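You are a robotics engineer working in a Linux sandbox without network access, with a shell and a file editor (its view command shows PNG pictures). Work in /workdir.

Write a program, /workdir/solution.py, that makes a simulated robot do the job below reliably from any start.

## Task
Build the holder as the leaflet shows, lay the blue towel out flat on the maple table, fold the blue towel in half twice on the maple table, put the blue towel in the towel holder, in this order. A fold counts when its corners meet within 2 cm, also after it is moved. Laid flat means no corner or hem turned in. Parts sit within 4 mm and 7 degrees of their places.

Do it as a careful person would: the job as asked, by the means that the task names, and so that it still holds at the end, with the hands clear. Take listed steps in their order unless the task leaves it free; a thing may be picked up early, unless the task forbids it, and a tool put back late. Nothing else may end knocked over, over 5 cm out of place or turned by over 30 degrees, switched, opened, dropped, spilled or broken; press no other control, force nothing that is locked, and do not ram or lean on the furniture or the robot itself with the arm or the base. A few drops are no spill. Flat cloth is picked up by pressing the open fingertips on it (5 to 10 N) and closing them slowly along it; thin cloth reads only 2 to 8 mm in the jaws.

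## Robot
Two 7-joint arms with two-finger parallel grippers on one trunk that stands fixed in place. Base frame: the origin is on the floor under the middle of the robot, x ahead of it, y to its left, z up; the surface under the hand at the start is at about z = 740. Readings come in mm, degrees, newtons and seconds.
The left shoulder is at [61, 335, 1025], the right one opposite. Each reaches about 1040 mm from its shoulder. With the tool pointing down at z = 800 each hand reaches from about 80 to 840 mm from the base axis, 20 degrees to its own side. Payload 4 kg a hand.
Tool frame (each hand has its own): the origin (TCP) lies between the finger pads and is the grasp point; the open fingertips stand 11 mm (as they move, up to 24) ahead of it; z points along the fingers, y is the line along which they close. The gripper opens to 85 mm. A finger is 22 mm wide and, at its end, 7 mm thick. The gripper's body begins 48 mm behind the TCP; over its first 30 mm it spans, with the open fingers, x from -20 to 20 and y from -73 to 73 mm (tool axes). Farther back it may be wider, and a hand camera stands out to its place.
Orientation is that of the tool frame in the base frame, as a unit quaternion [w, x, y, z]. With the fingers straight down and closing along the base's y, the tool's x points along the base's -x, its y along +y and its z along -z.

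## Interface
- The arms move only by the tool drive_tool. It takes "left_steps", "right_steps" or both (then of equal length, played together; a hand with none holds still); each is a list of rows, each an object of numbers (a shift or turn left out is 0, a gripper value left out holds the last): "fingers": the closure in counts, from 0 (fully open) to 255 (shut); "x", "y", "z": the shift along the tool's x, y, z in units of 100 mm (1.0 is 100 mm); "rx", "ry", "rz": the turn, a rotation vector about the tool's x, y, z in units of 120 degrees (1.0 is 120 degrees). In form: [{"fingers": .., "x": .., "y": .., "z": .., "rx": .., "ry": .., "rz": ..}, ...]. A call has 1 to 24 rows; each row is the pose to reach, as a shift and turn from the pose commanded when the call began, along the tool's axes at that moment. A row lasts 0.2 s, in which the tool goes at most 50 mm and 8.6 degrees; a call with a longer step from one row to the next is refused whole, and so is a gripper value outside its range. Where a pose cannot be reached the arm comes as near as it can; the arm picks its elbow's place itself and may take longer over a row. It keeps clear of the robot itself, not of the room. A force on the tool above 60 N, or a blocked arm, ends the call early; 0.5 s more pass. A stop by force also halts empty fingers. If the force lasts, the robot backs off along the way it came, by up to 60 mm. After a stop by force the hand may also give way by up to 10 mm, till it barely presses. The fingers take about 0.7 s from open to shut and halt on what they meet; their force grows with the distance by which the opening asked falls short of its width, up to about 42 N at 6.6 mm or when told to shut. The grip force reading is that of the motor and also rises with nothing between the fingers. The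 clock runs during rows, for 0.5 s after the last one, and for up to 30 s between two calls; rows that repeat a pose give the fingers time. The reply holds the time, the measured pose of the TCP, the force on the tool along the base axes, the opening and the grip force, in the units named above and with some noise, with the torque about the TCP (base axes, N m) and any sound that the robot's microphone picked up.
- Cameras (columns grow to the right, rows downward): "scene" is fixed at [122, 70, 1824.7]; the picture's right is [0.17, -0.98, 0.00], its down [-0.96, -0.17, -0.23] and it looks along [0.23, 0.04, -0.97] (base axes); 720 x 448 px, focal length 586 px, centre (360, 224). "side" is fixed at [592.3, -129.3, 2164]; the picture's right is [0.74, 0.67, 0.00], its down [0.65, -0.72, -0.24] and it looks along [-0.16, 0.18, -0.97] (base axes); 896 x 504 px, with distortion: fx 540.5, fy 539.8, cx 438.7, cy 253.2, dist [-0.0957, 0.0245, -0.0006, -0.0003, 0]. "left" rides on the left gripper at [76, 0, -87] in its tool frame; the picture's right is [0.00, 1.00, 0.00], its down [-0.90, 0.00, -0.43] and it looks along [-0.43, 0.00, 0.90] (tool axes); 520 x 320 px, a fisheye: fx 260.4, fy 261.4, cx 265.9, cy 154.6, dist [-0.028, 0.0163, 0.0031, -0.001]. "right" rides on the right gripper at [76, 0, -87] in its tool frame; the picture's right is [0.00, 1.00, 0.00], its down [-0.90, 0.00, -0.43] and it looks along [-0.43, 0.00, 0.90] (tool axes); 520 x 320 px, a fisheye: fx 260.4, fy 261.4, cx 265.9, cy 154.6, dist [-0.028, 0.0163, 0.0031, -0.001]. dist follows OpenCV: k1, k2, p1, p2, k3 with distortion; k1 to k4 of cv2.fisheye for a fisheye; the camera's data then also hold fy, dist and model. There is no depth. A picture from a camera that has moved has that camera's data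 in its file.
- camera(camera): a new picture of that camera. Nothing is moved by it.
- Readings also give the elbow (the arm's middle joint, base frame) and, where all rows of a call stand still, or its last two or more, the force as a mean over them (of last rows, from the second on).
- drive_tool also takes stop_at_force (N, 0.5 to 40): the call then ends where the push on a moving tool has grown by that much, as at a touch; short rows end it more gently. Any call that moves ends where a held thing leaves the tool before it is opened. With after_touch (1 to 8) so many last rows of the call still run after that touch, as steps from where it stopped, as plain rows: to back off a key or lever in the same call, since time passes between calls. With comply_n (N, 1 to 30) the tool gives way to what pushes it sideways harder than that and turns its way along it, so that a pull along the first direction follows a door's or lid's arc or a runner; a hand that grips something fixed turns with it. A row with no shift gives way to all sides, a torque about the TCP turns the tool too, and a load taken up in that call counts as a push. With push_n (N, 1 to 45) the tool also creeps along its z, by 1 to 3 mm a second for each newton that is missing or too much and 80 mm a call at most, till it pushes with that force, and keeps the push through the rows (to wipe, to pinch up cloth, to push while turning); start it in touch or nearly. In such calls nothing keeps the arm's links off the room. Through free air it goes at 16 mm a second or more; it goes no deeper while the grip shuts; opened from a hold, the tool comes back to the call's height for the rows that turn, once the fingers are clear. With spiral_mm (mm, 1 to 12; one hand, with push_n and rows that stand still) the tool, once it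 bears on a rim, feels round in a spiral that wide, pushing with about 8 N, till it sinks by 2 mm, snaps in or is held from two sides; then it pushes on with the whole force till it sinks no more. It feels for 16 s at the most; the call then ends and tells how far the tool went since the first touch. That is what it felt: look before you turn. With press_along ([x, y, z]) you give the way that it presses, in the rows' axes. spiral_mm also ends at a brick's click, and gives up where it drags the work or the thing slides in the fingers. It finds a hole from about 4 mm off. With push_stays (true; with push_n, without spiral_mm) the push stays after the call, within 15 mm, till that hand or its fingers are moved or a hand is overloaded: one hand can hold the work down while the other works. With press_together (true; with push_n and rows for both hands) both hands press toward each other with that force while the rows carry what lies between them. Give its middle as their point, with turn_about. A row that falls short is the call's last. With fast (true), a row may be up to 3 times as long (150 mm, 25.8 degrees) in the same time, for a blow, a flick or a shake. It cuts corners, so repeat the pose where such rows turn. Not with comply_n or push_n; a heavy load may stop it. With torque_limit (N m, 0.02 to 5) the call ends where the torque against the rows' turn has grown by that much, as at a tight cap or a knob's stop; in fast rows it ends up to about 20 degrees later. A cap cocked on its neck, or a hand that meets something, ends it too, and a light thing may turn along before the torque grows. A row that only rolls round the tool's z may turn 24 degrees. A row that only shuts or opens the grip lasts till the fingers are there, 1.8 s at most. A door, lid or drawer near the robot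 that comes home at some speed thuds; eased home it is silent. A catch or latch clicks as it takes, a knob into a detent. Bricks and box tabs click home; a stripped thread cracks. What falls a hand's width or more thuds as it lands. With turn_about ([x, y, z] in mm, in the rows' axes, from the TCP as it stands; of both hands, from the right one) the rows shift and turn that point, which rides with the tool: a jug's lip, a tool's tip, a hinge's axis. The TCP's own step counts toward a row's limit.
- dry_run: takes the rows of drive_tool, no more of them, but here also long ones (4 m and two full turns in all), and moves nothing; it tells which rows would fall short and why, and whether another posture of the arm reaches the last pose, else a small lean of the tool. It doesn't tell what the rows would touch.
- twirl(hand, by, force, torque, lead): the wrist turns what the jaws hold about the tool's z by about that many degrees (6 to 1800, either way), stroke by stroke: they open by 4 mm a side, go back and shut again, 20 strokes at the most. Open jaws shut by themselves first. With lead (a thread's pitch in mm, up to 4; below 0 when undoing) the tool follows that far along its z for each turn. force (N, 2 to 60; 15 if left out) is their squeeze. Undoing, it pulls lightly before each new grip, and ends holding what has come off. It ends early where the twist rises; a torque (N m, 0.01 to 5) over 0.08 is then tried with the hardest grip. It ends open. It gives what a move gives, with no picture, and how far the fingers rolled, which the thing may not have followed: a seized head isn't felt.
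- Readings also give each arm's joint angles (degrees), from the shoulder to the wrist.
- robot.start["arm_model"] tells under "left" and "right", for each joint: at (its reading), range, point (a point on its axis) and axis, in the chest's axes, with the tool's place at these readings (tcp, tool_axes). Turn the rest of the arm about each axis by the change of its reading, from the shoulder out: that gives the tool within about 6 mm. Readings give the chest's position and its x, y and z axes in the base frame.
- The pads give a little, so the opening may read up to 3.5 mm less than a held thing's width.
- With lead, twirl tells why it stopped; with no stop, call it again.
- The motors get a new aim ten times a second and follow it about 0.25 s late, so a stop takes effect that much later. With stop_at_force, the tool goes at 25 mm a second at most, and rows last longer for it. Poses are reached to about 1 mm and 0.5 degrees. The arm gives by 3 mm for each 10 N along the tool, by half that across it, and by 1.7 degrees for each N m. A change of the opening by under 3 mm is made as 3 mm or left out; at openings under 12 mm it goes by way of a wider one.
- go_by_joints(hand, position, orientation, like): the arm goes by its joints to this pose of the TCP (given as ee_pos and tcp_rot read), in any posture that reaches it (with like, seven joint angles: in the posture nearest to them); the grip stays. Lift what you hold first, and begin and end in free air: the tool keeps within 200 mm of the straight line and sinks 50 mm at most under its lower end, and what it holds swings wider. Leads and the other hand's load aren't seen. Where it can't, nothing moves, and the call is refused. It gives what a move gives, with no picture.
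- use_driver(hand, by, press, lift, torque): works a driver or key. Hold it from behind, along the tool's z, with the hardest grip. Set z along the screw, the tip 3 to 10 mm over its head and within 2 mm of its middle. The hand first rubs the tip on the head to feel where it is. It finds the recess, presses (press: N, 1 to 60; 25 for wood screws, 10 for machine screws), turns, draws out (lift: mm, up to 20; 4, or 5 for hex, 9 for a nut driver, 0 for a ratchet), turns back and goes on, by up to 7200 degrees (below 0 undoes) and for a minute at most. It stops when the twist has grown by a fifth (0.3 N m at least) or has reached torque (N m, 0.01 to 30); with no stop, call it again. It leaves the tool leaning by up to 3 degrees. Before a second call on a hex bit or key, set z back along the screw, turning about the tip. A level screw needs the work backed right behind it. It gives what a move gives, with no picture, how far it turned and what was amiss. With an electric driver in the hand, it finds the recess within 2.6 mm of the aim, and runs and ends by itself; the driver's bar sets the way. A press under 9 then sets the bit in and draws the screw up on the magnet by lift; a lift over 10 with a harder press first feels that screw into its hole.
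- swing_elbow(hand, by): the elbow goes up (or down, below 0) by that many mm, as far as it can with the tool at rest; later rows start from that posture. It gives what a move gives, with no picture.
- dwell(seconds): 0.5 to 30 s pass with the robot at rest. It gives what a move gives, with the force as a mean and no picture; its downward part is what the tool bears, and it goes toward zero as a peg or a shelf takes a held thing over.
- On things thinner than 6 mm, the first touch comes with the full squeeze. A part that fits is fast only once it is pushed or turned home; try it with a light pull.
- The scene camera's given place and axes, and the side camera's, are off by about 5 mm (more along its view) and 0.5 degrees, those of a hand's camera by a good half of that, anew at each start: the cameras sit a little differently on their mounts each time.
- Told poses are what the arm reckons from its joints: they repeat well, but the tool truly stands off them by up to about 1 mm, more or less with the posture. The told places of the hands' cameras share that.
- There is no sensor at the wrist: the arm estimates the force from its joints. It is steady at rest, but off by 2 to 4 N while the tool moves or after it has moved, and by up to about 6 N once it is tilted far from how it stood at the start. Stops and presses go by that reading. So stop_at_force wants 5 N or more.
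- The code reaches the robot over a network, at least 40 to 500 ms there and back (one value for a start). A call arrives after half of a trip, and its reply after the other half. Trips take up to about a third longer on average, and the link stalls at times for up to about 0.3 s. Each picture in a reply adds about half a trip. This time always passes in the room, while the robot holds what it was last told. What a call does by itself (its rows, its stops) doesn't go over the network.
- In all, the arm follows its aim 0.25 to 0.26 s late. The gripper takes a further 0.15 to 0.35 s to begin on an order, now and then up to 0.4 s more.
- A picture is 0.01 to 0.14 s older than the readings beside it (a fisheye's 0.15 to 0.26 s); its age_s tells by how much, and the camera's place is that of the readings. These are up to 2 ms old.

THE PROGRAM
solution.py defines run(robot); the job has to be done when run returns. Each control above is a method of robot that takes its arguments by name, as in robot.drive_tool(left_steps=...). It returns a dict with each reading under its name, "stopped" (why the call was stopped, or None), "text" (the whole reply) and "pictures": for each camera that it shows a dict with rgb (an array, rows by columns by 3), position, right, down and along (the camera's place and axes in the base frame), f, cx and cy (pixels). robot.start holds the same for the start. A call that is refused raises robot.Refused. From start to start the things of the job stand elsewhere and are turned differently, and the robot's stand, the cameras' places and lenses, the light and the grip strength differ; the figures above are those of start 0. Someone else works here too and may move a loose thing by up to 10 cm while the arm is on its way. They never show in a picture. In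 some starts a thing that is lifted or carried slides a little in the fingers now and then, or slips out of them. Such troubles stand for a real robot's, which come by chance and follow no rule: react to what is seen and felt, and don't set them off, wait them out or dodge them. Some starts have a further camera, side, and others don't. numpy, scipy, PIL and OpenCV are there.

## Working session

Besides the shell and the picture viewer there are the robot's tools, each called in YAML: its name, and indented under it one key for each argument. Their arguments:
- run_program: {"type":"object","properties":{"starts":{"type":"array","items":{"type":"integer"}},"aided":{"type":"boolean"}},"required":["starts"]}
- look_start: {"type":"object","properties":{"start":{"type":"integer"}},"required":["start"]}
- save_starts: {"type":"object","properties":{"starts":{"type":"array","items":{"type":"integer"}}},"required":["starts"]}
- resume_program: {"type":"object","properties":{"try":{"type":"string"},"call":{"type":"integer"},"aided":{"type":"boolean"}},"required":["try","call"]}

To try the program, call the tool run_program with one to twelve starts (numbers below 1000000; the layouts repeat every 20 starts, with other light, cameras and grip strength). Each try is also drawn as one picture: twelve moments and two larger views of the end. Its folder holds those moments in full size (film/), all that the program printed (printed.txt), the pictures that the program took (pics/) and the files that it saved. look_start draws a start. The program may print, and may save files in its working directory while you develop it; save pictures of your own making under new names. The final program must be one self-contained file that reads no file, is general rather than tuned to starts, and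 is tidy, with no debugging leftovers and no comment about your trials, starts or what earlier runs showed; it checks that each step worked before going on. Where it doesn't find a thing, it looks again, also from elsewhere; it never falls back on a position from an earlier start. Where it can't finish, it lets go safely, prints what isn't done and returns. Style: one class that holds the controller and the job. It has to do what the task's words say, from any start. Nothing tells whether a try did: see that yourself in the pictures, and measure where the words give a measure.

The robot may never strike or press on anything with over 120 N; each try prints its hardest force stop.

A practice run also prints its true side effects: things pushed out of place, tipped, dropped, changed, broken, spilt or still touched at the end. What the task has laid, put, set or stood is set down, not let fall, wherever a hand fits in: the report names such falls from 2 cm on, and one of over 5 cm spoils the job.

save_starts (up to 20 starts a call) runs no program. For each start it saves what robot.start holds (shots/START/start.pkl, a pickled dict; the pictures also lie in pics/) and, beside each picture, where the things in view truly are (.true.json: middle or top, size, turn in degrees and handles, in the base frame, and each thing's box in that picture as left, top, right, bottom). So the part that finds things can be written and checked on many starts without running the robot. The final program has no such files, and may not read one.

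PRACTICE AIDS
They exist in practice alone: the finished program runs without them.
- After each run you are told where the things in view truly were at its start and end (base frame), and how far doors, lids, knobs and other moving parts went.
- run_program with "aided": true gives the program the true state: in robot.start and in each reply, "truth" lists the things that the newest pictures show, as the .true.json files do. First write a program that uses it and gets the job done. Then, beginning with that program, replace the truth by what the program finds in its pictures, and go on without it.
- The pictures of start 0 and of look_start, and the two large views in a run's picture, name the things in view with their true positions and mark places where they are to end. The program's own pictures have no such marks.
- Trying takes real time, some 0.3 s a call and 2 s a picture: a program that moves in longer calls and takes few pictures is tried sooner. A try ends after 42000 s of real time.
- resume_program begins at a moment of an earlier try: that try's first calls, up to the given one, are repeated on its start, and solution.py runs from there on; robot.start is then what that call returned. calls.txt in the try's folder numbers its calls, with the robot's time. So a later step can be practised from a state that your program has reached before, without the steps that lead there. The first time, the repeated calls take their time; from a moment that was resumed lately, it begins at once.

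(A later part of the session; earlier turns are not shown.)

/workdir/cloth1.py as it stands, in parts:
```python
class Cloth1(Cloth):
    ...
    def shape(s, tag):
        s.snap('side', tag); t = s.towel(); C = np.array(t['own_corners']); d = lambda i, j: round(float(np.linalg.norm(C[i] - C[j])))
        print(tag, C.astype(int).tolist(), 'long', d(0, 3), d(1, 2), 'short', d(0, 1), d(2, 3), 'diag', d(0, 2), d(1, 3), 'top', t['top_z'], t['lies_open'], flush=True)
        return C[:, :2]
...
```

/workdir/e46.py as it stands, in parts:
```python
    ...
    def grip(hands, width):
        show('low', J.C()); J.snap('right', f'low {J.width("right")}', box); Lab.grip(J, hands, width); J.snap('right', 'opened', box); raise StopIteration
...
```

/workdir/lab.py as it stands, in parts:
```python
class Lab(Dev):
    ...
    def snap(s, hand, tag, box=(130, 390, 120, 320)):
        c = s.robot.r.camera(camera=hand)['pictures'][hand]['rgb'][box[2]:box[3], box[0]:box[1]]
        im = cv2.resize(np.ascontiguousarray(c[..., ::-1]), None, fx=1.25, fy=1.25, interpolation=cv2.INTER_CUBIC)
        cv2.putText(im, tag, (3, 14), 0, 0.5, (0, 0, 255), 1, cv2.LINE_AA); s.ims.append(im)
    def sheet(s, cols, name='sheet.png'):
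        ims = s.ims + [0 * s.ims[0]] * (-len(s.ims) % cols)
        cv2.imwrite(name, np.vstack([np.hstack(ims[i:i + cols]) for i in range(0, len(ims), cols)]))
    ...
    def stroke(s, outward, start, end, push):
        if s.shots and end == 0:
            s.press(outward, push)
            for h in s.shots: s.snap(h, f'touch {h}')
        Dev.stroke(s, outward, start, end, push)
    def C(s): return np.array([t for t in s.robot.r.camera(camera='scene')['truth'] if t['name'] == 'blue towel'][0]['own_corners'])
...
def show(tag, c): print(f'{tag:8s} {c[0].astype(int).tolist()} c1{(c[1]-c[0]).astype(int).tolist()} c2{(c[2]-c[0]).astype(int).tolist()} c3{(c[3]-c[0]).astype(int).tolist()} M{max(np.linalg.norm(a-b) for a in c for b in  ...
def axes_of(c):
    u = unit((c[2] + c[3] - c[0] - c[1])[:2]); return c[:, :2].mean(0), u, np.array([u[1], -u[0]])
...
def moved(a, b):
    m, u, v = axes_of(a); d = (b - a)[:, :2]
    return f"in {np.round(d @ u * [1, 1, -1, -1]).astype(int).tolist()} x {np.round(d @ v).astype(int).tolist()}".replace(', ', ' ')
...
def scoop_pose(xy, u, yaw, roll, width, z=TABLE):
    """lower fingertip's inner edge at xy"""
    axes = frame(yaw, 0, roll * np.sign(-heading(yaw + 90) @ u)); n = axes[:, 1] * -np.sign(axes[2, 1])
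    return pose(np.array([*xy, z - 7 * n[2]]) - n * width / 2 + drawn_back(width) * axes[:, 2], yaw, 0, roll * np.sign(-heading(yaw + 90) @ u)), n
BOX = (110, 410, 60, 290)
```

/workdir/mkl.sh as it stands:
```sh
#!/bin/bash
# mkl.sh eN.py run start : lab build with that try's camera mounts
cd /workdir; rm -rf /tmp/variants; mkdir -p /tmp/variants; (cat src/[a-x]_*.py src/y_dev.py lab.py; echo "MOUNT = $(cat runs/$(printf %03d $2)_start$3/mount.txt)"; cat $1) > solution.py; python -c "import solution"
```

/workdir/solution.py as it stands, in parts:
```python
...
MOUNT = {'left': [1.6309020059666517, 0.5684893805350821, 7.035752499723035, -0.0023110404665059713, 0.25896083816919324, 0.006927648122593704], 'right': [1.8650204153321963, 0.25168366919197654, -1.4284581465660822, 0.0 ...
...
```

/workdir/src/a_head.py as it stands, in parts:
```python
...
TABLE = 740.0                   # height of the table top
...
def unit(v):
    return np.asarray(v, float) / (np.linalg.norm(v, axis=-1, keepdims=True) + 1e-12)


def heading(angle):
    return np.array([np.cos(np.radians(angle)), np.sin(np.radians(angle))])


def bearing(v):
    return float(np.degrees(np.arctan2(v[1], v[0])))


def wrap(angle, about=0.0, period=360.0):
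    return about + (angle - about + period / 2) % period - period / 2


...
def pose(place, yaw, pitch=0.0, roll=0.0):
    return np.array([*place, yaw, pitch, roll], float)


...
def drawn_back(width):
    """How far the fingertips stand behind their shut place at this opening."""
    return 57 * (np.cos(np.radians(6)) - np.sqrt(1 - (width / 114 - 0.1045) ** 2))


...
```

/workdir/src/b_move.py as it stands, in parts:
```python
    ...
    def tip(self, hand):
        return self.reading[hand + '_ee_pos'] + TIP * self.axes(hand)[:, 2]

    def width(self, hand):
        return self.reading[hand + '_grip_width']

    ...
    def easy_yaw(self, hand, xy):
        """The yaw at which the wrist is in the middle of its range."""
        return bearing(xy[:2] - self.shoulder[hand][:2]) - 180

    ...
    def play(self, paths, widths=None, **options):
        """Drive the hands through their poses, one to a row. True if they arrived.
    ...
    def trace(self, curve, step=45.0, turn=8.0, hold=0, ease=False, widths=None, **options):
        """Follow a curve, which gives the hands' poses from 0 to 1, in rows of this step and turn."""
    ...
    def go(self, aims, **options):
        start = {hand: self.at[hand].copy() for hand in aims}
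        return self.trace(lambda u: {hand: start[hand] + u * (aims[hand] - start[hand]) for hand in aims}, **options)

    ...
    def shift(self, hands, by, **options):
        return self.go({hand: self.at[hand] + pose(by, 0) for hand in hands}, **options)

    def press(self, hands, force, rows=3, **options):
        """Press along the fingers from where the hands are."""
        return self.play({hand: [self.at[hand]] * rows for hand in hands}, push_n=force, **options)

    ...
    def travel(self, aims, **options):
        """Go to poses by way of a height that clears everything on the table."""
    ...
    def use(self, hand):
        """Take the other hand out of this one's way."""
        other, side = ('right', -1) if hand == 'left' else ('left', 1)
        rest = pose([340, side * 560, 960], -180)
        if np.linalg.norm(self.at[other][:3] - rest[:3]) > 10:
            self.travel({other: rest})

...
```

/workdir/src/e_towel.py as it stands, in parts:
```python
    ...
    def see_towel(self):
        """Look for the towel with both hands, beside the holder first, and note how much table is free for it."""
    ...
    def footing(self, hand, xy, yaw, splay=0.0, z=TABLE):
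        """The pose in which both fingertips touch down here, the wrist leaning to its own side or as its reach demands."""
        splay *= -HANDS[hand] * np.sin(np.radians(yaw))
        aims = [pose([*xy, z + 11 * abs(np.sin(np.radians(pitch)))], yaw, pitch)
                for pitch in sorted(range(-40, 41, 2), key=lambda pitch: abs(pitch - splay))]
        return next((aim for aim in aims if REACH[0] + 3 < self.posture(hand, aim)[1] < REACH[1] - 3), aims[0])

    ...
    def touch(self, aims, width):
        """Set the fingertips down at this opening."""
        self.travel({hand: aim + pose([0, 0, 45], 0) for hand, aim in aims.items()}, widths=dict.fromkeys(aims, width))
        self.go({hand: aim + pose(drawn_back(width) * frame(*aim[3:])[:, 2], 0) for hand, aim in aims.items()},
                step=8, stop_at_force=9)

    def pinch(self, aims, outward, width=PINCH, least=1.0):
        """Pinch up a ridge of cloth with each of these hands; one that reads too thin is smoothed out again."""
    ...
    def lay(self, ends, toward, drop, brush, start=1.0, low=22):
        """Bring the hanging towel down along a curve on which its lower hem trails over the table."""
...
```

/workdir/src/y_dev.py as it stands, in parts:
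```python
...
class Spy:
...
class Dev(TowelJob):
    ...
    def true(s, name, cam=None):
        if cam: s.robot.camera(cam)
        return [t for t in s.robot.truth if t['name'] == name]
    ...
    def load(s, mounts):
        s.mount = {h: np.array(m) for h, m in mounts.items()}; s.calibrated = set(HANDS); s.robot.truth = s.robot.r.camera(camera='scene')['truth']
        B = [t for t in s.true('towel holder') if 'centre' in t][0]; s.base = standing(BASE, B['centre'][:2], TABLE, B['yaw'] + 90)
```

```bash
cd /workdir; cat runs/064_start153/printed.txt; grep -h "^hung\|^SEE\|^low open" runs/058_start153/say.txt | tail -12 | cut -c1-230; ls runs/064_start153; cat runs/064_start153/say.txt | cut -c1-220
```

```text
start    [348,64,741] c1[-3,6,1] c2[-1,399,7] c3[5,397,0] M399
pinched 3.2 in [48 55 50 49] x [0 2 -6 -5]
hung     [366,260,747] c1[2,-24,13] c2[-20,24,7] c3[-16,14,8] M53
low      [363,148,741] c1[0,6,6] c2[-25,21,0] c3[-17,18,2] M33
folded   [363,148,741] c1[0,5,5] c2[-25,21,0] c3[-17,18,2] M33
calls 28 16.398162841796875 [198.  155.5 192.1 133.9]
down [ 0.3 -0.1  0.8 -0.2 -0.4  0.2]
Traceback (most recent call last):
  File "solution.py", line 1384, in run
    J.touch({'right': pin}, 0); J.press(['right'], 5, push_stays=True); show('pinned', J.C())
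    ~~~~~~~^^^^^^^^^^^^^^^^^^^
  File "solution.py", line 1031, in touch
    self.travel({hand: aim + pose([0, 0, 45], 0) for hand, aim in aims.items()}, widths=dict.fromkeys(aims, width))
    ~~~~~~~~~~~^^^^^^^^^^^^^^^^^^^^^^^^^^^^^^^^^^^^^^^^^^^^^^^^^^^^^^^^^^^^^^^^^^^^^^^^^^^^^^^^^^^^^^^^^^^^^^^^^^^^
  File "solution.py", line 527, in travel
    raise RuntimeError('a hand could not get to its place')
RuntimeError: a hand could not get to its place
SEE p30 stray 36 sides [161. 232. 112. 223.] mid [385. 259.] | open 0.27 top 811 L 96 171 S 103 196 D 272 68 [[458,146,1],[402,233,1],[352,397,1],[470,241,1]] #120 t236(428) 
SEE p32 stray 42 sides [106. 391. 256. 387.] mid [403. 281.] | open 0.67 top 767 L 389 370 S 130 258 D 440 400 [[480,64,1],[352,86,12],[258,444,5],[516,451,1]] #151 t314(735) 
SEE p34 stray 6 sides [269. 390. 273. 390.] mid [395. 264.] | open 1.0 top 750 L 388 390 S 273 270 D 479 470 [[532,66,1],[259,75,1],[267,465,6],[537,454,1]] #176 t363(1016) 
hung open 0.11 top 892 L 392 394 S 10 17 D 397 389 [[395,67,12],[386,70,15],[382,464,18],[398,459,15]] #184 t384(1091) 
low open 0.5 top 765 L 397 394 S 6 10 D 399 392 [[348,64,1],[345,69,3],[347,463,8],[354,461,1]] #187 t391(1129) 
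SEE p36 stray 7 sides [133. 392. 136. 397.] mid [408. 263.] | open 0.51 top 757 L 397 393 S 7 9 D 399 391 [[348,64,1],[345,70,2],[347,463,8],[353,461,1]] #195 t404(1155) 
hung open 0.06 top 955 L 28 39 S 27 13 D 41 32 [[366,251,17],[348,250,37],[340,283,18],[348,273,15]] #203 t431(1273) 
low open 0.22 top 784 L 11 12 S 21 19 D 29 13 [[351,192,1],[339,208,7],[330,212,1],[341,197,1]] #206 t440(1335) 
SEE p38 stray 13 sides [139. 196. 135. 206.] mid [406. 288.] | open 0.27 top 772 L 11 7 S 30 21 D 31 21 [[359,180,1],[341,203,6],[336,201,1],[349,184,1]] #216 t456(1381) 
hung open 0.09 top 973 L 19 40 S 27 10 D 27 37 [[340,294,98],[333,289,124],[332,320,99],[332,311,94]] #227 t482(1487) 
low open 0.16 top 838 L 6 25 S 27 13 D 12 30 [[339,-19,30],[366,-20,32],[345,-15,20],[337,-13,30]] #231 t494(1585) 
SEE p41 stray 16 sides [168. 141. 167. 141.] mid [ 376. -102.] | open 0.22 top 801 L 6 18 S 29 11 D 14 28 [[320,-20,23],[348,-16,27],[332,-13,20],[321,-14,21]] #240 t508(1655) 
calls.txt
film
film.png
log.txt
p001_left_seetowel.pkl
p002_right_seetowel.pkl
p003_left_seetowel.pkl
p004_right_seetowel.pkl
pics
printed.txt
say.txt
solution.py
SEE p2 stray 7 sides [133. 392. 136. 397.] mid [408. 263.] | open 0.51 top 757 L 397 393 S 7 9 D 399 391 [[348,64,1],[345,70,2],[347,463,8],[353,461,1]] #6 t408(9) 
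closed #12 t426(53)  l: [406.  259.2 742.2] F[-0.5, 2.2, 6.8] w3.2 r: [ 339.8 -559.9  957.8] F[0.1, 0.2, -2.0] w85.1
pinched #14 t429(73)  l: [406.  259.8 780. ] F[1.4, 0.1, -1.1] w3.2 r: [ 339.9 -559.8  957.8] F[0.0, 0.2, -1.9] w85.1
SEE p4 stray 16 sides [198. 156. 192. 134.] mid [412. 249.] | open 0.27 top 775 L 25 30 S 7 9 D 33 22 [[363,148,1],[363,153,6],[338,169,1],[346,166,3]] #28 t461(239) 
```

```bash
cd /workdir; python - <<'E'
import json,glob
f=sorted(glob.glob('shots/13/pics/*scene*.true.json') or glob.glob('shots/*/pics/*scene*.true.json'))[0]
for t in json.load(open(f)) if isinstance(json.load(open(f)),list) else json.load(open(f))['things']: print({k:v for k,v in t.items() if k!='box'})
E
```

```text
{'name': 'towel holder', 'centre': [407.0, -124.0, 749.0], 'size': [224.0, 284.0, 19.0], 'yaw': -103.0, 'tilt': 0, 'foot_top_z': [740.0, 759.0]}
{'name': 'side slat', 'centre': [367.0, 609.0, 782.0], 'size': [10.0, 260.0, 60.0], 'yaw': -94.0, 'tilt': 0, 'foot_top_z': [752.0, 812.0]}
{'name': 'side slat', 'centre': [364.0, 569.0, 782.0], 'size': [10.0, 260.0, 60.0], 'yaw': -94.0, 'tilt': 0, 'foot_top_z': [752.0, 812.0]}
{'name': 'cross slat', 'centre': [361.0, 529.0, 786.0], 'size': [10.0, 236.0, 68.0], 'yaw': -94.0, 'tilt': 0, 'foot_top_z': [752.0, 820.0]}
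{'name': 'blue towel', 'centre': [382.0, 236.0, 761.0], 'corners': [[330.0, 196.0, 744.0], [458.0, 146.0, 741.0], [445.0, 313.0, 759.0], [352.0, 397.0, 741.0]], 'top_z': 811.0, 'own_corners': [[458.0, 146.0, 741.0], [402.0, 233.0, 741.0], [352.0, 397.0, 741.0], [470.0, 241.0, 741.0]], 'lies_open': 0.27}
{'name': 'maple table', 'top': [585.0, 220.0, 740.0], 'size': [1260.0, 780.0], 'yaw': -90.0}
{'name': 'towel holder', 'top': [389.0, -120.0, 759.0], 'size': [180.0, 240.0], 'yaw': -103.0}
{'name': 'slat board', 'centre': [364.0, 569.0, 754.0], 'size': [140.0, 290.0, 28.0], 'yaw': -94.0, 'tilt': 0, 'foot_top_z': [740.0, 768.0]}
{'name': 'towel holder leaflet', 'centre': [692.0, 206.0, 873.0], 'size': [420.0, 193.0, 265.0], 'yaw': -90.0, 'tilt': 0, 'foot_top_z': [740.0, 1005.0]}
{'name': 'filter base', 'centre': [879.0, 643.0, 772.0], 'size': [340.0, 110.0, 64.0], 'yaw': -87.0, 'tilt': 0, 'foot_top_z': [740.0, 804.0]}
```

```bash
cd /workdir; cat >> lab.py <<'E'
def uturn(J, flap=18, W=82, inset=64, roll=14, back=8, push=4, gain=0):
    hand = 'left'; J.use(hand); a = J.C(); m, u, v = axes_of(a); u *= np.sign(u[1]); v = np.array([u[1], -u[0]])
    ends = np.argsort(a[:, 1]); R, L = ends[:2], ends[2:]
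    xy = a[R, :2].mean(0) + inset * v + (flap + W / 2) * u
    aim = pose([*xy, TABLE], wrap(bearing(v), J.easy_yaw(hand, xy), 180)); Y = np.array([0, 1.]); drop = 395 - flap - W
    J.pinch({hand: aim}, {hand: (0, 0)}, W); print('pinched', J.width(hand), moved(a, J.C())); J.snap(hand, 'pinched', BOX)
    J.shift([hand], [0, 0, drop - 15], step=20); show('hung', J.C())
    end = pose([410, J.lane[0] + 60 + drop, TABLE], 180 * round(aim[3] / 180))
    J.lay({hand: end}, Y, drop, 60, low=45); c = J.C(); show('laid', c); J.snap(hand, 'laid', BOX)
    far = c[L, :2].mean(0); u = unit(J.at[hand][:2] - far - [inset, 0]); v = np.array([u[1], -u[0]]); far = far + inset * v
    goal = pose([*(far + (flap + W - gain) * u), TABLE + 5], end[3] + bearing(v)); crease = far + 195 * u; r = 195 - flap - W
    start = J.at[hand].copy(); lead = goal + pose([0, 0, 0], 0, 0, roll * heading(goal[3] + 90) @ u)
    J.go({hand: pose([*(crease + 35 * u), TABLE + 0.85 * r], goal[3])}, step=14)
    J.go({hand: pose([*(crease - 35 * u), TABLE + 0.8 * r], goal[3])}, step=14); show('over', J.C())
    J.go({hand: lead + pose([*(-back * u), flap + 4], 0)}, step=10); show('above', J.C()); J.snap(hand, 'above', BOX)
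    J.held = {}
    J.go({hand: goal + pose([0, 0, 3], 0)}, step=5, turn=4); show('down', J.C()); J.snap(hand, 'down', BOX)
    J.stroke({hand: -u}, 0, W, push); show('opened', J.C()); J.snap(hand, 'opened', BOX)
    J.shift([hand], [0, 0, 70], step=20); show('folded', J.C()); J.snap(hand, 'folded', BOX)
def scoop(J, t, W=50, roll=48, pin=100):
    crease = max((t.corners + np.roll(t.corners, -1, 0)) / 2, key=lambda m: m[1]); u = unit(crease - t.middle); yaw = bearing(u) - 270
    a, n = scoop_pose(crease + 12 * u, u, yaw, roll, W)
    J.travel({'left': a + pose([0, 0, 30], 0)}, widths={'left': W}); J.go({'left': a - pose([0, 0, 4], 0)}, step=5, stop_at_force=6); J.shift(['left'], [0, 0, 1.5]); print('down', J.at['left'] - a); J.snap('left', 'down', BOX)
    J.touch({'right': J.footing('right', crease - pin * u, -90, 25)}, 0); J.press(['right'], 5, push_stays=True); show('pinned', J.C())
    for i in range(3):
        J.shift(['left'], [*(-13 * u), 0], step=4); J.snap('left', f'in {13 * i}', BOX)
    ws = (40, 30, 20, 10, 0, 0, 0)
    J.play({'left': [J.at['left'] + pose(n * (W - w) / 2 * 0.8, 0) for w in ws]}, {'left': ws}); J.snap('left', f'shut {J.width("left")}', BOX); show('shut', J.C())
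    J.shift(['right'], [0, 0, 60]); J.use('left')
    up = J.at['left'] + pose([0, -40, 200], 0); up[5] = 0
    J.go({'left': up}, step=15); J.snap('left', f'hung {J.width("left")}', BOX); show('hung', J.C())
    end = pose([470, 250, TABLE], -270); J.lay({'left': end}, np.array([1., 0]), 175, 25, low=8); show('low', J.C()); J.snap('left', 'low', BOX)
    J.grip(['left'], 30); J.shift(['left'], [0, 0, 10], step=10); J.shift(['left'], [30, 0, 10], step=10); J.shift(['left'], [0, 0, 70], step=20); show('end', J.C()); J.snap('left', 'end', BOX)
E
cat > e49.py <<'E'
def run(robot):
    J = Lab(Spy(robot)); J.load(MOUNT); t = J.see_towel(); show('start', J.C())
    try:
        uturn(J); t = J.see_towel(); print('calls', J.robot.calls, t.stray, t.sides)
        scoop(J, t)
    finally: J.sheet(4)
E
./mkl.sh e49.py 58 153
```

```text
(no output)
```

resume_program:
  try: "058_start153"
  call: 195
  aided: true

```text
start 153: the program ran to its end; ended at 531 s after 85 calls; force stops 0; side effects: none; picture: runs/065_start153/film.png
truly, at the start (base frame, mm): towel holder middle [407.0, -124.0, 749.0], turned -103.0 degrees; side slat middle [367.0, 609.0, 782.0], turned -94.0 degrees; side slat middle [364.0, 569.0, 782.0], turned -94.0 degrees; cross slat middle [361.0, 529.0, 786.0], turned -94.0 degrees; blue towel middle [382.0, 236.0, 761.0], its own corners [[458.0, 146.0, 741.0], [402.0, 233.0, 741.0], [352.0, 397.0, 741.0], [470.0, 241.0, 741.0]], 27% lying open; maple table top [585.0, 220.0, 740.0], turned -90.0 degrees; towel holder top [389.0, -120.0, 759.0], turned -103.0 degrees; slat board middle [364.0, 569.0, 754.0], turned -94.0 degrees; towel holder leaflet middle [692.0, 206.0, 873.0], turned -90.0 degrees
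truly, at the end (base frame, mm): towel holder middle [407.0, -124.0, 749.0], turned -103.0 degrees; side slat middle [385.0, -220.0, 777.0], turned -103.0 degrees; side slat middle [429.0, -29.0, 777.0], turned -103.0 degrees; cross slat middle [515.0, -149.0, 793.0], turned -13.0 degrees; blue towel middle [405.0, 244.0, 747.0], its own corners [[309.0, 290.0, 744.0], [329.0, 320.0, 743.0], [318.0, 323.0, 741.0], [313.0, 302.0, 742.0]], 26% lying open; maple table top [585.0, 220.0, 740.0], turned -90.0 degrees; towel holder top [390.0, -120.0, 759.0], turned -103.0 degrees; towel holder leaflet middle [692.0, 206.0, 873.0], turned -90.0 degrees; slat board middle [364.0, 570.0, 754.0], turned -94.0 degrees; faucet base middle [905.0, 220.0, 798.0], turned -90.0 degrees
start    [348,64,741] c1[-3,6,1] c2[-1,399,7] c3[5,397,0] M399
pinched 6.5 in [31 27 43 43] x [7 10 -2 -1]
hung     [355,96,1031] c1[0,1,18] c2[-34,47,-264] c3[-14,34,-270] M290
laid     [358,334,762] c1[5,1,15] c2[-38,-234,-21] c3[-14,-242,-21] M246
over     [348,223,787] c1[0,2,18] c2[-28,-123,-46] c3[-4,-131,-46] M148
above    [344,179,744] c1[4,-19,3] c2[-24,-79,-3] c3[0,-87,-3] M87
down     [352,189,744] c1[-3,-27,3] c2[-27,-87,-3] c3[-3,-95,-3] M95
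opened   [354,183,744] c1[-6,-31,-1] c2[-26,-88,-3] c3[-2,-96,-3] M96
folded   [354,183,744] c1[-6,-31,-1] c2[-26,-88,-3] c3[-2,-96,-3] M96
calls 32 6.084144905660514 [140.8 190.3 139.3 200.8]
down [ 0.   0.  -2.5  0.   0.   0. ]
pinned   [354,181,744] c1[-6,-32,-1] c2[-26,-89,-3] c3[-1,-97,-3] M97
shut     [354,181,744] c1[-5,-31,-1] c2[-25,-88,-3] c3[-1,-96,-3] M96
hung     [366,206,847] c1[-13,7,-58] c2[-32,18,-90] c3[-9,12,-93] M97
low      [310,290,744] c1[21,30,-1] c2[9,33,-3] c3[4,12,-2] M37
end      [309,290,744] c1[20,30,-1] c2[9,33,-3] c3[4,12,-2] M36
```

View /workdir/runs/065_start153/sheet.png

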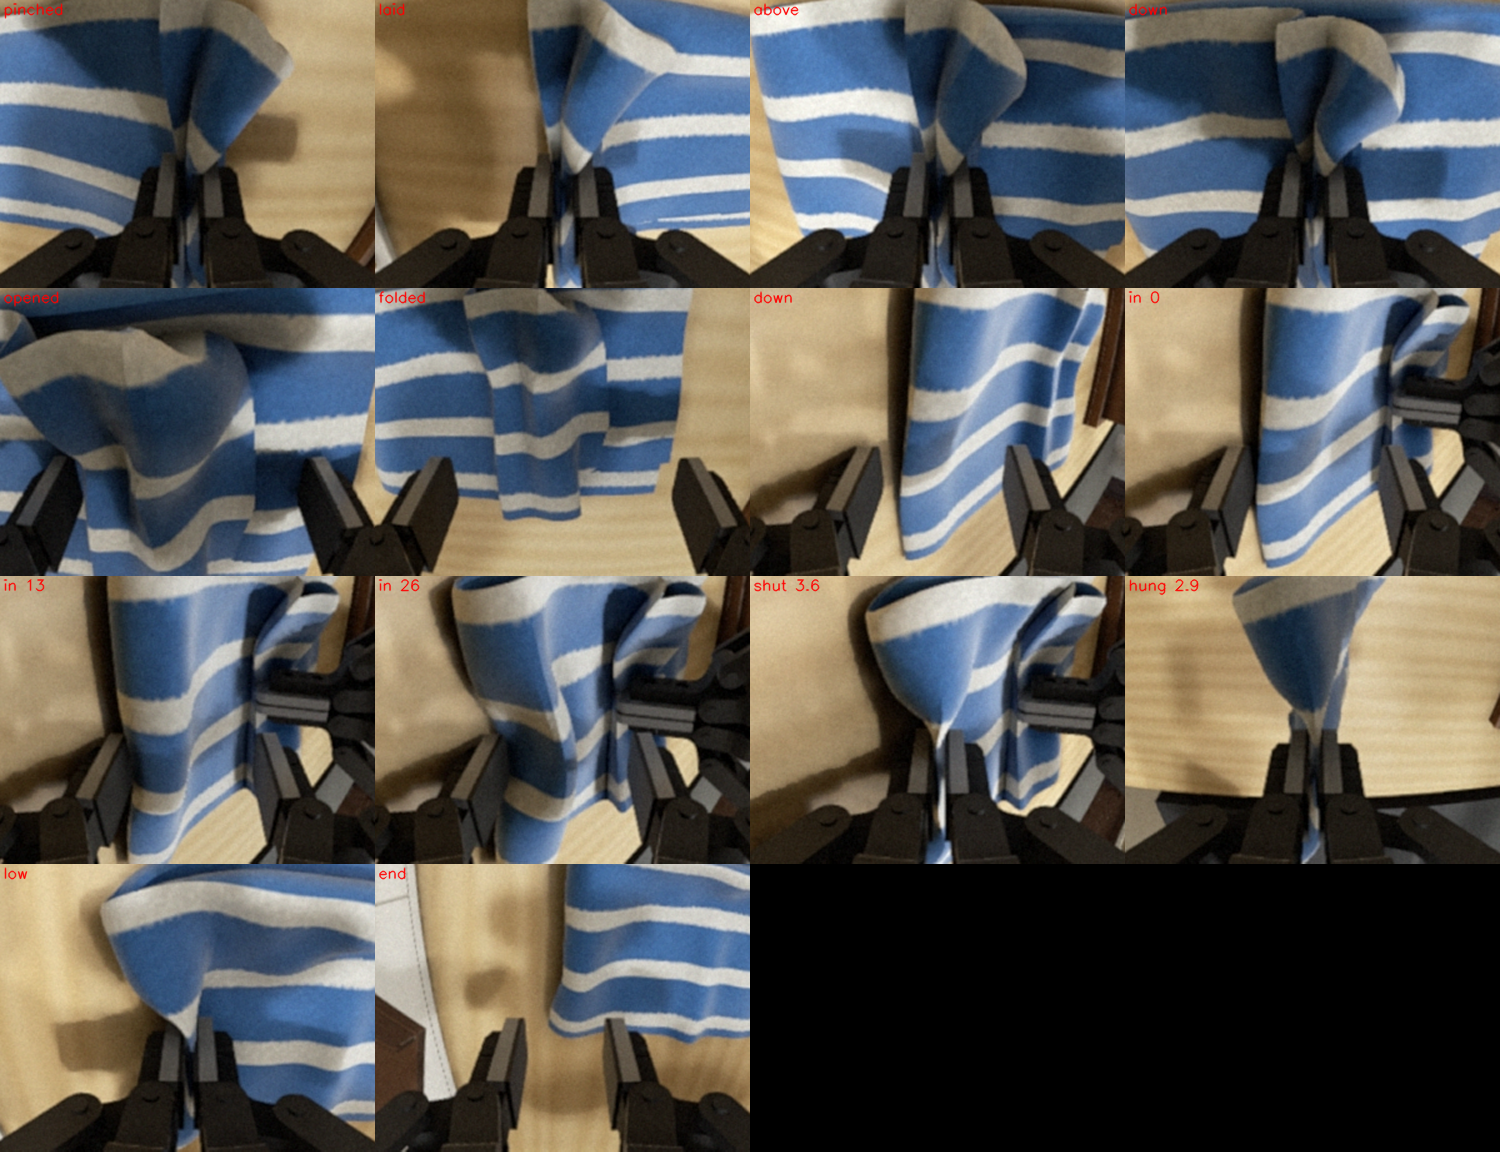

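```bash
cd /workdir; ls runs/065_start153/pics | head -5; python - <<'E'
import pickle,cv2,numpy as np
a=pickle.load(open('runs/065_start153/p001_left_seetowel.pkl','rb'))['rgb'][...,::-1]
import glob
b=cv2.imread(sorted(glob.glob('runs/065_start153/film/*'))[-1]); print(b.shape)
b=cv2.resize(b,None,fx=480/b.shape[0],fy=480/b.shape[0])
cv2.imwrite('v/a.png',np.hstack([cv2.resize(a,None,fx=1.5,fy=1.5),b]))
E
```

```text
237_scene.json
237_scene.png
242_left.json
242_left.png
243_right.json
(400, 640, 3)
```

View /workdir/v/a.png

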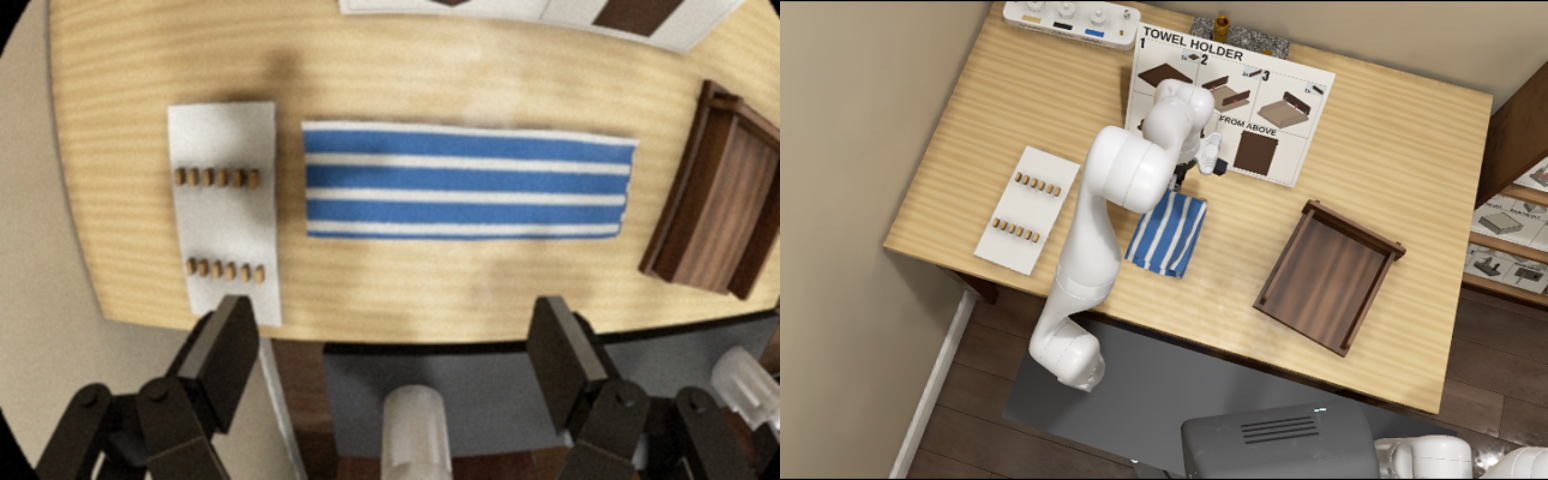

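```bash
cd /workdir; cat >> lab.py <<'E'
def lshut(J, hand, n, a, b, rows=4):
    ws = np.interp(np.arange(1, rows + 4), [0, rows], [a, b]); z = J.axes(hand)[:, 2]
    J.play({hand: [J.at[hand] + pose(n * (a - w) / 2 + z * (drawn_back(w) - drawn_back(a)), 0) for w in ws]}, {hand: ws})
def facefold(J, d=50, W=70, shut=36, bite=28, roll=43, gap=30, reopen=60, lean=40, out=40):
    a = J.C(); m, u, v = axes_of(a); u *= np.sign(u[1]); v = np.array([u[1], -u[0]]); order = np.argsort(a[:, 1]); R, L = order[:2], order[2:]
    edge = a[L, :2].mean(0) + 65 * v
    B, n = scoop_pose(edge + 12 * u, u, bearing(u) - 270, roll, gap); A = J.footing('right', edge - d * u, bearing(v) - 90, lean); print('A', A, 'B', B)
    J.travel({'left': B + pose([0, 0, 40], 0)}, widths={'left': gap}); J.go({'left': B - pose([0, 0, 4], 0)}, step=5, stop_at_force=6); J.shift(['left'], [0, 0, 1.5]); print('down', J.at['left'] - B)
    J.touch({'right': A}, W); dn = dict(press_along=(J.axes('right').T @ [0, 0, -1]).tolist())
    J.press(['right'], 7, **dn); J.snap('left', 'pressed', BOX)
    def slide(a, b, push):
        ws = np.interp(np.arange(1, 9), [0, 5], [a, b])
        J.play({'right': [J.at['right'] + pose((drawn_back(w) - drawn_back(a)) * J.axes('right')[:, 2], 0) for w in ws]}, {'right': ws}, push_n=push, **dn)
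    slide(W, shut, 7); print('arch', moved(a, J.C()), J.tip('right') - A[:3]); J.snap('left', 'arch', BOX)
    J.shift(['left'], [*(-(12 + bite) * u), 0], step=5); print('in', moved(a, J.C()), J.reading['stopped']); J.snap('left', 'in', BOX)
    if reopen: slide(shut, reopen, 5); print('reopened', moved(a, J.C())); J.snap('left', 'reopened', BOX)
    lshut(J, 'left', n, gap, 0); print('shut', J.width('left'), moved(a, J.C())); J.snap('left', 'shut', BOX)
    J.go({'right': J.at['right'] + pose([0, -40, 50], 0)}); J.use('left')
    up = J.at['left'] + pose([0, 10, 170], 0); up[5] = 0
    J.go({'left': up}, step=15); J.shift(['left'], [0, 30, 0], step=12); c = J.C(); show('lifted', c); J.snap('left', 'lifted', BOX)
    far = c[R, :2].mean(0); u = unit(J.at['left'][:2] - far - [65, 0]); v = np.array([u[1], -u[0]]); far = far + 65 * v
    crease, r = far + 195 * u, 195 - bite - 12; start = J.at['left'].copy(); yaw = bearing(u) - 270; sg = np.sign(B[5])
    def curve(s):
        ang = np.radians(80 + 100 * s)
        return {'left': pose([*(crease + (r + 12 * s ** 3) * np.cos(ang) * u), TABLE + 12 + (r - 12) * np.sin(ang)], yaw, 0, -sg * out * s)}
    J.go(curve(0), step=15); J.trace(lambda s: curve(0.7 * s), step=15); show('over', J.C()); J.snap('left', 'over', BOX)
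    J.trace(lambda s: curve(0.7 + 0.3 * s), step=10); show('low', J.C()); J.snap('left', 'low', BOX)
    axes = J.axes('left'); n = axes[:, 1] * -np.sign(axes[2, 1]); lshut(J, 'left', n, 0, 20); show('opened', J.C()); J.snap('left', 'opened', BOX)
    J.shift(['left'], [*(-(bite + 12) * u), 0], step=6); show('out', J.C()); J.snap('left', 'out', BOX)
    J.shift(['left'], [0, 0, 60], step=20); show('folded', J.C()); J.snap('left', 'folded', BOX)
def pull(J, by):
    a = J.C(); y = a[:, 1].min()
    J.touch({'right': J.footing('right', [a[0, 0] + 105, y + 60], -90, 0)}, 0); J.press(['right'], 6); J.shift(['right'], [0, by, 0], step=8, push_n=6); J.shift(['right'], [0, 0, 60]); print('pulled', moved(a, J.C()))
E
cat > e50.py <<'E'
def run(robot):
    J = Lab(Spy(robot)); J.load(MOUNT); J.lane = (17, 495); show('start', J.C())
    try:
        pull(J, -30); facefold(J); t = J.see_towel(); print('calls', J.robot.calls, t.stray, t.sides)
    finally: J.sheet(4)
E
./mkl.sh e50.py 58 153
```

```text
(no output)
```

resume_program:
  try: "058_start153"
  call: 195
  aided: true

```text
start 153: the program ran to its end; ended at 484 s after 61 calls; force stops 0; side effects: none; picture: runs/066_start153/film.png
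truly, at the start (base frame, mm): towel holder middle [407.0, -124.0, 749.0], turned -103.0 degrees; side slat middle [367.0, 609.0, 782.0], turned -94.0 degrees; side slat middle [364.0, 569.0, 782.0], turned -94.0 degrees; cross slat middle [361.0, 529.0, 786.0], turned -94.0 degrees; blue towel middle [382.0, 236.0, 761.0], its own corners [[458.0, 146.0, 741.0], [402.0, 233.0, 741.0], [352.0, 397.0, 741.0], [470.0, 241.0, 741.0]], 27% lying open; maple table top [585.0, 220.0, 740.0], turned -90.0 degrees; towel holder top [389.0, -120.0, 759.0], turned -103.0 degrees; slat board middle [364.0, 569.0, 754.0], turned -94.0 degrees; towel holder leaflet middle [692.0, 206.0, 873.0], turned -90.0 degrees
truly, at the end (base frame, mm): towel holder middle [407.0, -124.0, 749.0], turned -103.0 degrees; side slat middle [385.0, -220.0, 777.0], turned -103.0 degrees; side slat middle [429.0, -29.0, 777.0], turned -103.0 degrees; cross slat middle [515.0, -149.0, 793.0], turned -13.0 degrees; blue towel middle [416.0, 262.0, 748.0], its own corners [[360.0, 141.0, 742.0], [349.0, 164.0, 744.0], [406.0, 163.0, 744.0], [316.0, 307.0, 741.0]], 31% lying open; maple table top [585.0, 220.0, 740.0], turned -90.0 degrees; towel holder top [390.0, -120.0, 759.0], turned -103.0 degrees; towel holder leaflet middle [692.0, 206.0, 873.0], turned -90.0 degrees; slat board middle [364.0, 570.0, 754.0], turned -94.0 degrees
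start    [348,64,741] c1[-3,6,1] c2[-1,399,7] c3[5,397,0] M399
pulled in [-24 -25 26 26] x [-3 -3 6 7]
A [419.8 383.9 747.1 -91.9 -40.    0. ] B [ 421.5  434.6  754.7 -181.9    0.    43. ]
down [ 0.7  0.2  5.9  0.   0.3 -0.2]
arch in [5 6 -2 -3] x [0 0 12 13] [-0.8  3.6  1.6]
in in [5 6 3 1] x [0 0 13 27] None
reopened in [5 6 0 1] x [0 0 13 27]
shut 7.9 in [5 6 4 2] x [0 0 9 26]
lifted   [360,141,741] c1[-11,23,2] c2[0,318,190] c3[-9,360,17] M370
over     [360,141,741] c1[-11,23,2] c2[10,35,77] c3[-44,166,0] M172
low      [360,141,742] c1[-11,23,1] c2[44,23,2] c3[-44,166,-1] M172
opened   [360,141,742] c1[-11,23,2] c2[46,24,2] c3[-44,166,-1] M172
out      [360,141,742] c1[-11,23,2] c2[46,22,2] c3[-44,166,-1] M172
folded   [360,141,742] c1[-11,23,2] c2[46,22,2] c3[-44,166,-1] M172
calls 35 29.711041319256235 [164.7 204.  162.7 237.2]
```

View /workdir/runs/066_start153/sheet.png

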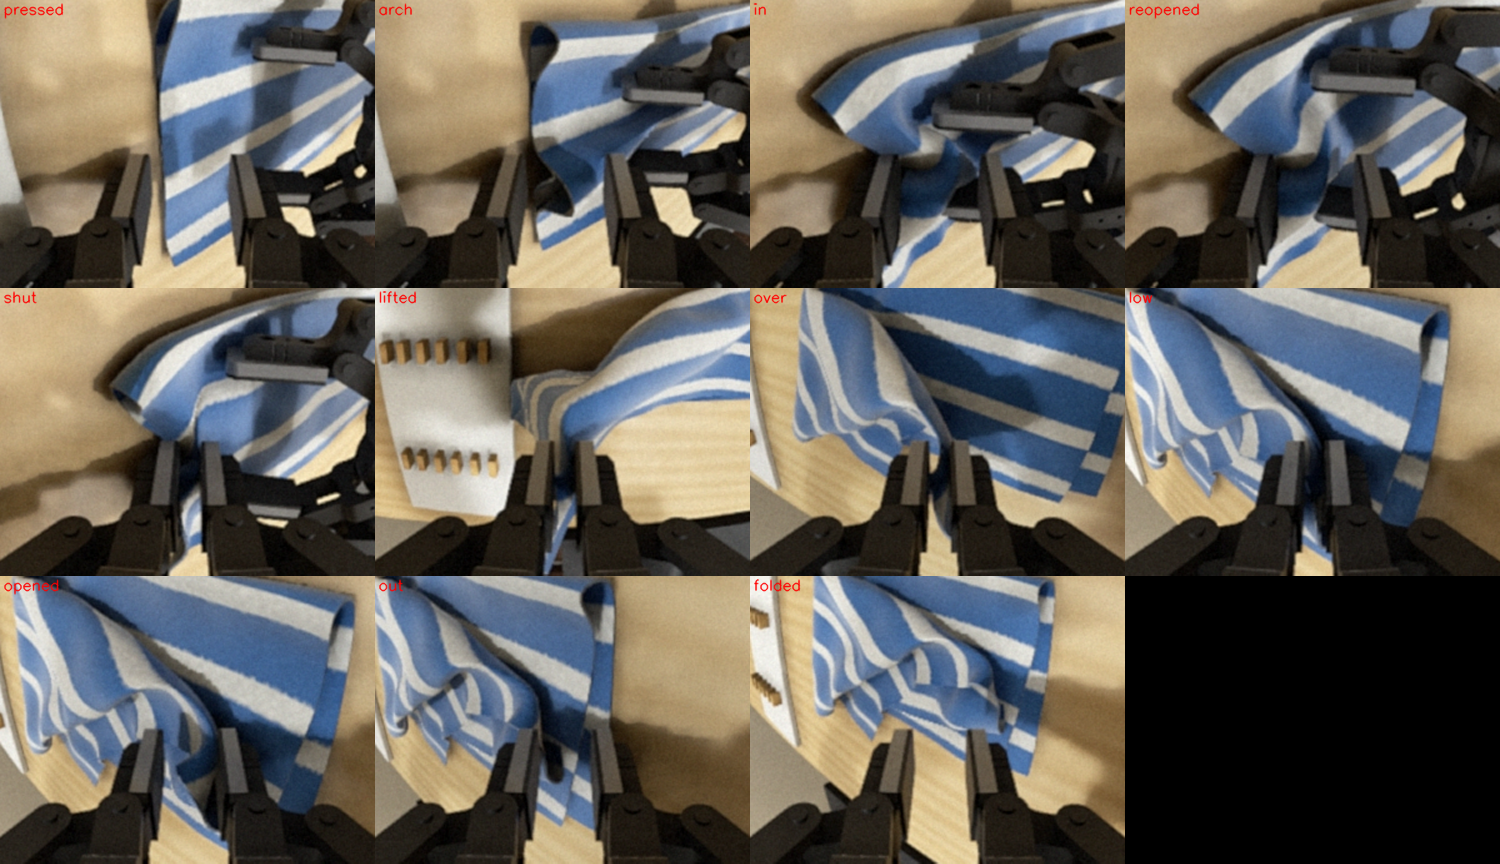

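```bash
cd /workdir; cat >> lab.py <<'E'
def endfold(J, d=44, outside=6, tilt=2, out=30, inset=62, push=7, low=10, extra=0):
    hand = 'left'; J.use(hand); a = J.C(); m, u, v = axes_of(a); u *= np.sign(u[1]); v = np.array([u[1], -u[0]]); order = np.argsort(a[:, 1]); R, L = order[:2], order[2:]
    edge = a[L, :2].mean(0) + inset * v; W = d + outside; yaw = bearing(u) - 270
    aim = pose([*(edge + (outside - W / 2) * u), TABLE], yaw, 0, tilt)
    J.touch({hand: aim}, W); J.press([hand], push); J.snap(hand, 'touch', BOX)
    J.stroke({hand: u}, W, 0, push); print('shut', J.width(hand), moved(a, J.C()), J.tip(hand) - [*edge, TABLE]); J.snap(hand, 'shut', BOX)
    J.shift([hand], [0, 0, 4], hold=2); J.shift([hand], [*(-8 * u), 36], step=10); print('up', J.width(hand), moved(a, J.C())); J.snap(hand, 'up', BOX)
    far = a[R, :2].mean(0) + inset * v; half = np.linalg.norm(edge - far) / 2; crease, r = far + half * u, half - d
    def curve(s):
        ang = np.radians(20 + 160 * s)
        return {hand: pose([*(crease + (r + extra * s) * np.cos(ang) * u), TABLE + low + 0.75 * (r - low) * np.sin(ang)], yaw, 0, -out * s ** 2)}
    J.go(curve(0), step=15); J.trace(lambda s: curve(0.5 * s), step=18); show('top', J.C()); J.snap(hand, 'top', BOX)
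    J.trace(lambda s: curve(0.5 + 0.5 * s), step=12); show('low', J.C()); J.snap(hand, 'low', BOX)
    axes = J.axes(hand); n = axes[:, 1] * -np.sign(axes[2, 1]); lshut(J, hand, n, 0, 60); show('opened', J.C()); J.snap(hand, 'opened', BOX)
    J.shift([hand], [*(-(d + 10) * u), 25], step=8); show('out', J.C()); J.snap(hand, 'out', BOX)
    J.shift([hand], [0, 0, 60], step=20); show('folded', J.C()); J.snap(hand, 'folded', BOX)
E
cat > e51.py <<'E'
def run(robot):
    J = Lab(Spy(robot)); J.load(MOUNT); J.lane = (17, 495); show('start', J.C())
    try:
        endfold(J); t = J.see_towel(); print('calls', J.robot.calls, t.stray, t.sides)
    finally: J.sheet(4)
E
./mkl.sh e51.py 58 153
```

```text
(no output)
```

resume_program:
  try: "058_start153"
  call: 195
  aided: true

```text
start 153: the program ran to its end; ended at 451 s after 38 calls; force stops 0; side effects: none; picture: runs/067_start153/film.png
truly, at the start (base frame, mm): towel holder middle [407.0, -124.0, 749.0], turned -103.0 degrees; side slat middle [367.0, 609.0, 782.0], turned -94.0 degrees; side slat middle [364.0, 569.0, 782.0], turned -94.0 degrees; cross slat middle [361.0, 529.0, 786.0], turned -94.0 degrees; blue towel middle [382.0, 236.0, 761.0], its own corners [[458.0, 146.0, 741.0], [402.0, 233.0, 741.0], [352.0, 397.0, 741.0], [470.0, 241.0, 741.0]], 27% lying open; maple table top [585.0, 220.0, 740.0], turned -90.0 degrees; towel holder top [389.0, -120.0, 759.0], turned -103.0 degrees; slat board middle [364.0, 569.0, 754.0], turned -94.0 degrees; towel holder leaflet middle [692.0, 206.0, 873.0], turned -90.0 degrees
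truly, at the end (base frame, mm): towel holder middle [407.0, -124.0, 749.0], turned -103.0 degrees; side slat middle [385.0, -220.0, 777.0], turned -103.0 degrees; side slat middle [429.0, -29.0, 777.0], turned -103.0 degrees; cross slat middle [515.0, -149.0, 793.0], turned -13.0 degrees; blue towel middle [410.0, 166.0, 746.0], its own corners [[348.0, 77.0, 741.0], [344.0, 85.0, 743.0], [340.0, 96.0, 763.0], [343.0, 129.0, 749.0]], 24% lying open; maple table top [585.0, 220.0, 740.0], turned -90.0 degrees; towel holder top [390.0, -120.0, 759.0], turned -103.0 degrees; towel holder leaflet middle [692.0, 206.0, 873.0], turned -90.0 degrees; slat board middle [364.0, 570.0, 754.0], turned -94.0 degrees
start    [348,64,741] c1[-3,6,1] c2[-1,399,7] c3[5,397,0] M399
shut 3.6 in [13 14 31 15] x [0 -1 4 18] [  0.5 -43.1   1.7]
up 3.6 in [13 14 50 27] x [0 -1 1 13]
top      [348,77,741] c1[-4,7,1] c2[-4,155,139] c3[17,185,123] M223
low      [348,77,741] c1[-4,8,2] c2[0,13,27] c3[17,50,28] M60
opened   [348,77,741] c1[-4,8,2] c2[-8,20,22] c3[-5,53,8] M54
out      [348,77,741] c1[-4,8,2] c2[-8,19,22] c3[-5,52,8] M53
folded   [348,77,741] c1[-4,8,2] c2[-8,19,22] c3[-5,52,8] M53
calls 20 7.515383260615201 [133.9 177.  141.8 183.2]
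```

View /workdir/runs/067_start153/sheet.png

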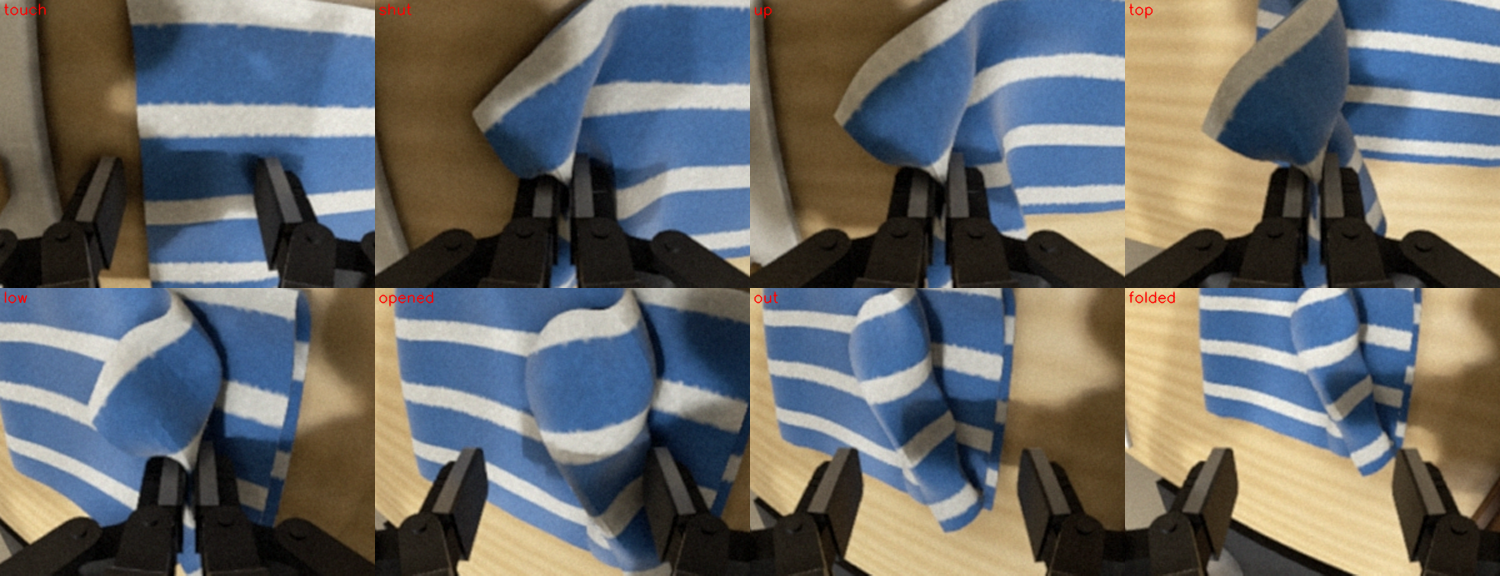

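```bash
cd /workdir; python - <<'E'
import cv2,glob,numpy as np
def L(r): return sorted(glob.glob(f'runs/{r}_start153/pics/*left.png'))
a=L('066'); b=L('067'); c=L('065'); print(len(a),len(b),len(c))
def crop(f,x0,y0,w=125,h=150): 
    im=cv2.imread(f)[y0:y0+h,x0:x0+w]; return cv2.resize(im,None,fx=4,fy=4,interpolation=cv2.INTER_CUBIC)
cv2.imwrite('v/a.png',np.hstack([crop(a[-8-5+1],190,60),crop(b[-7],170,60),crop(c[-4],180,50)]))
E
```

```text
12 9 16
```

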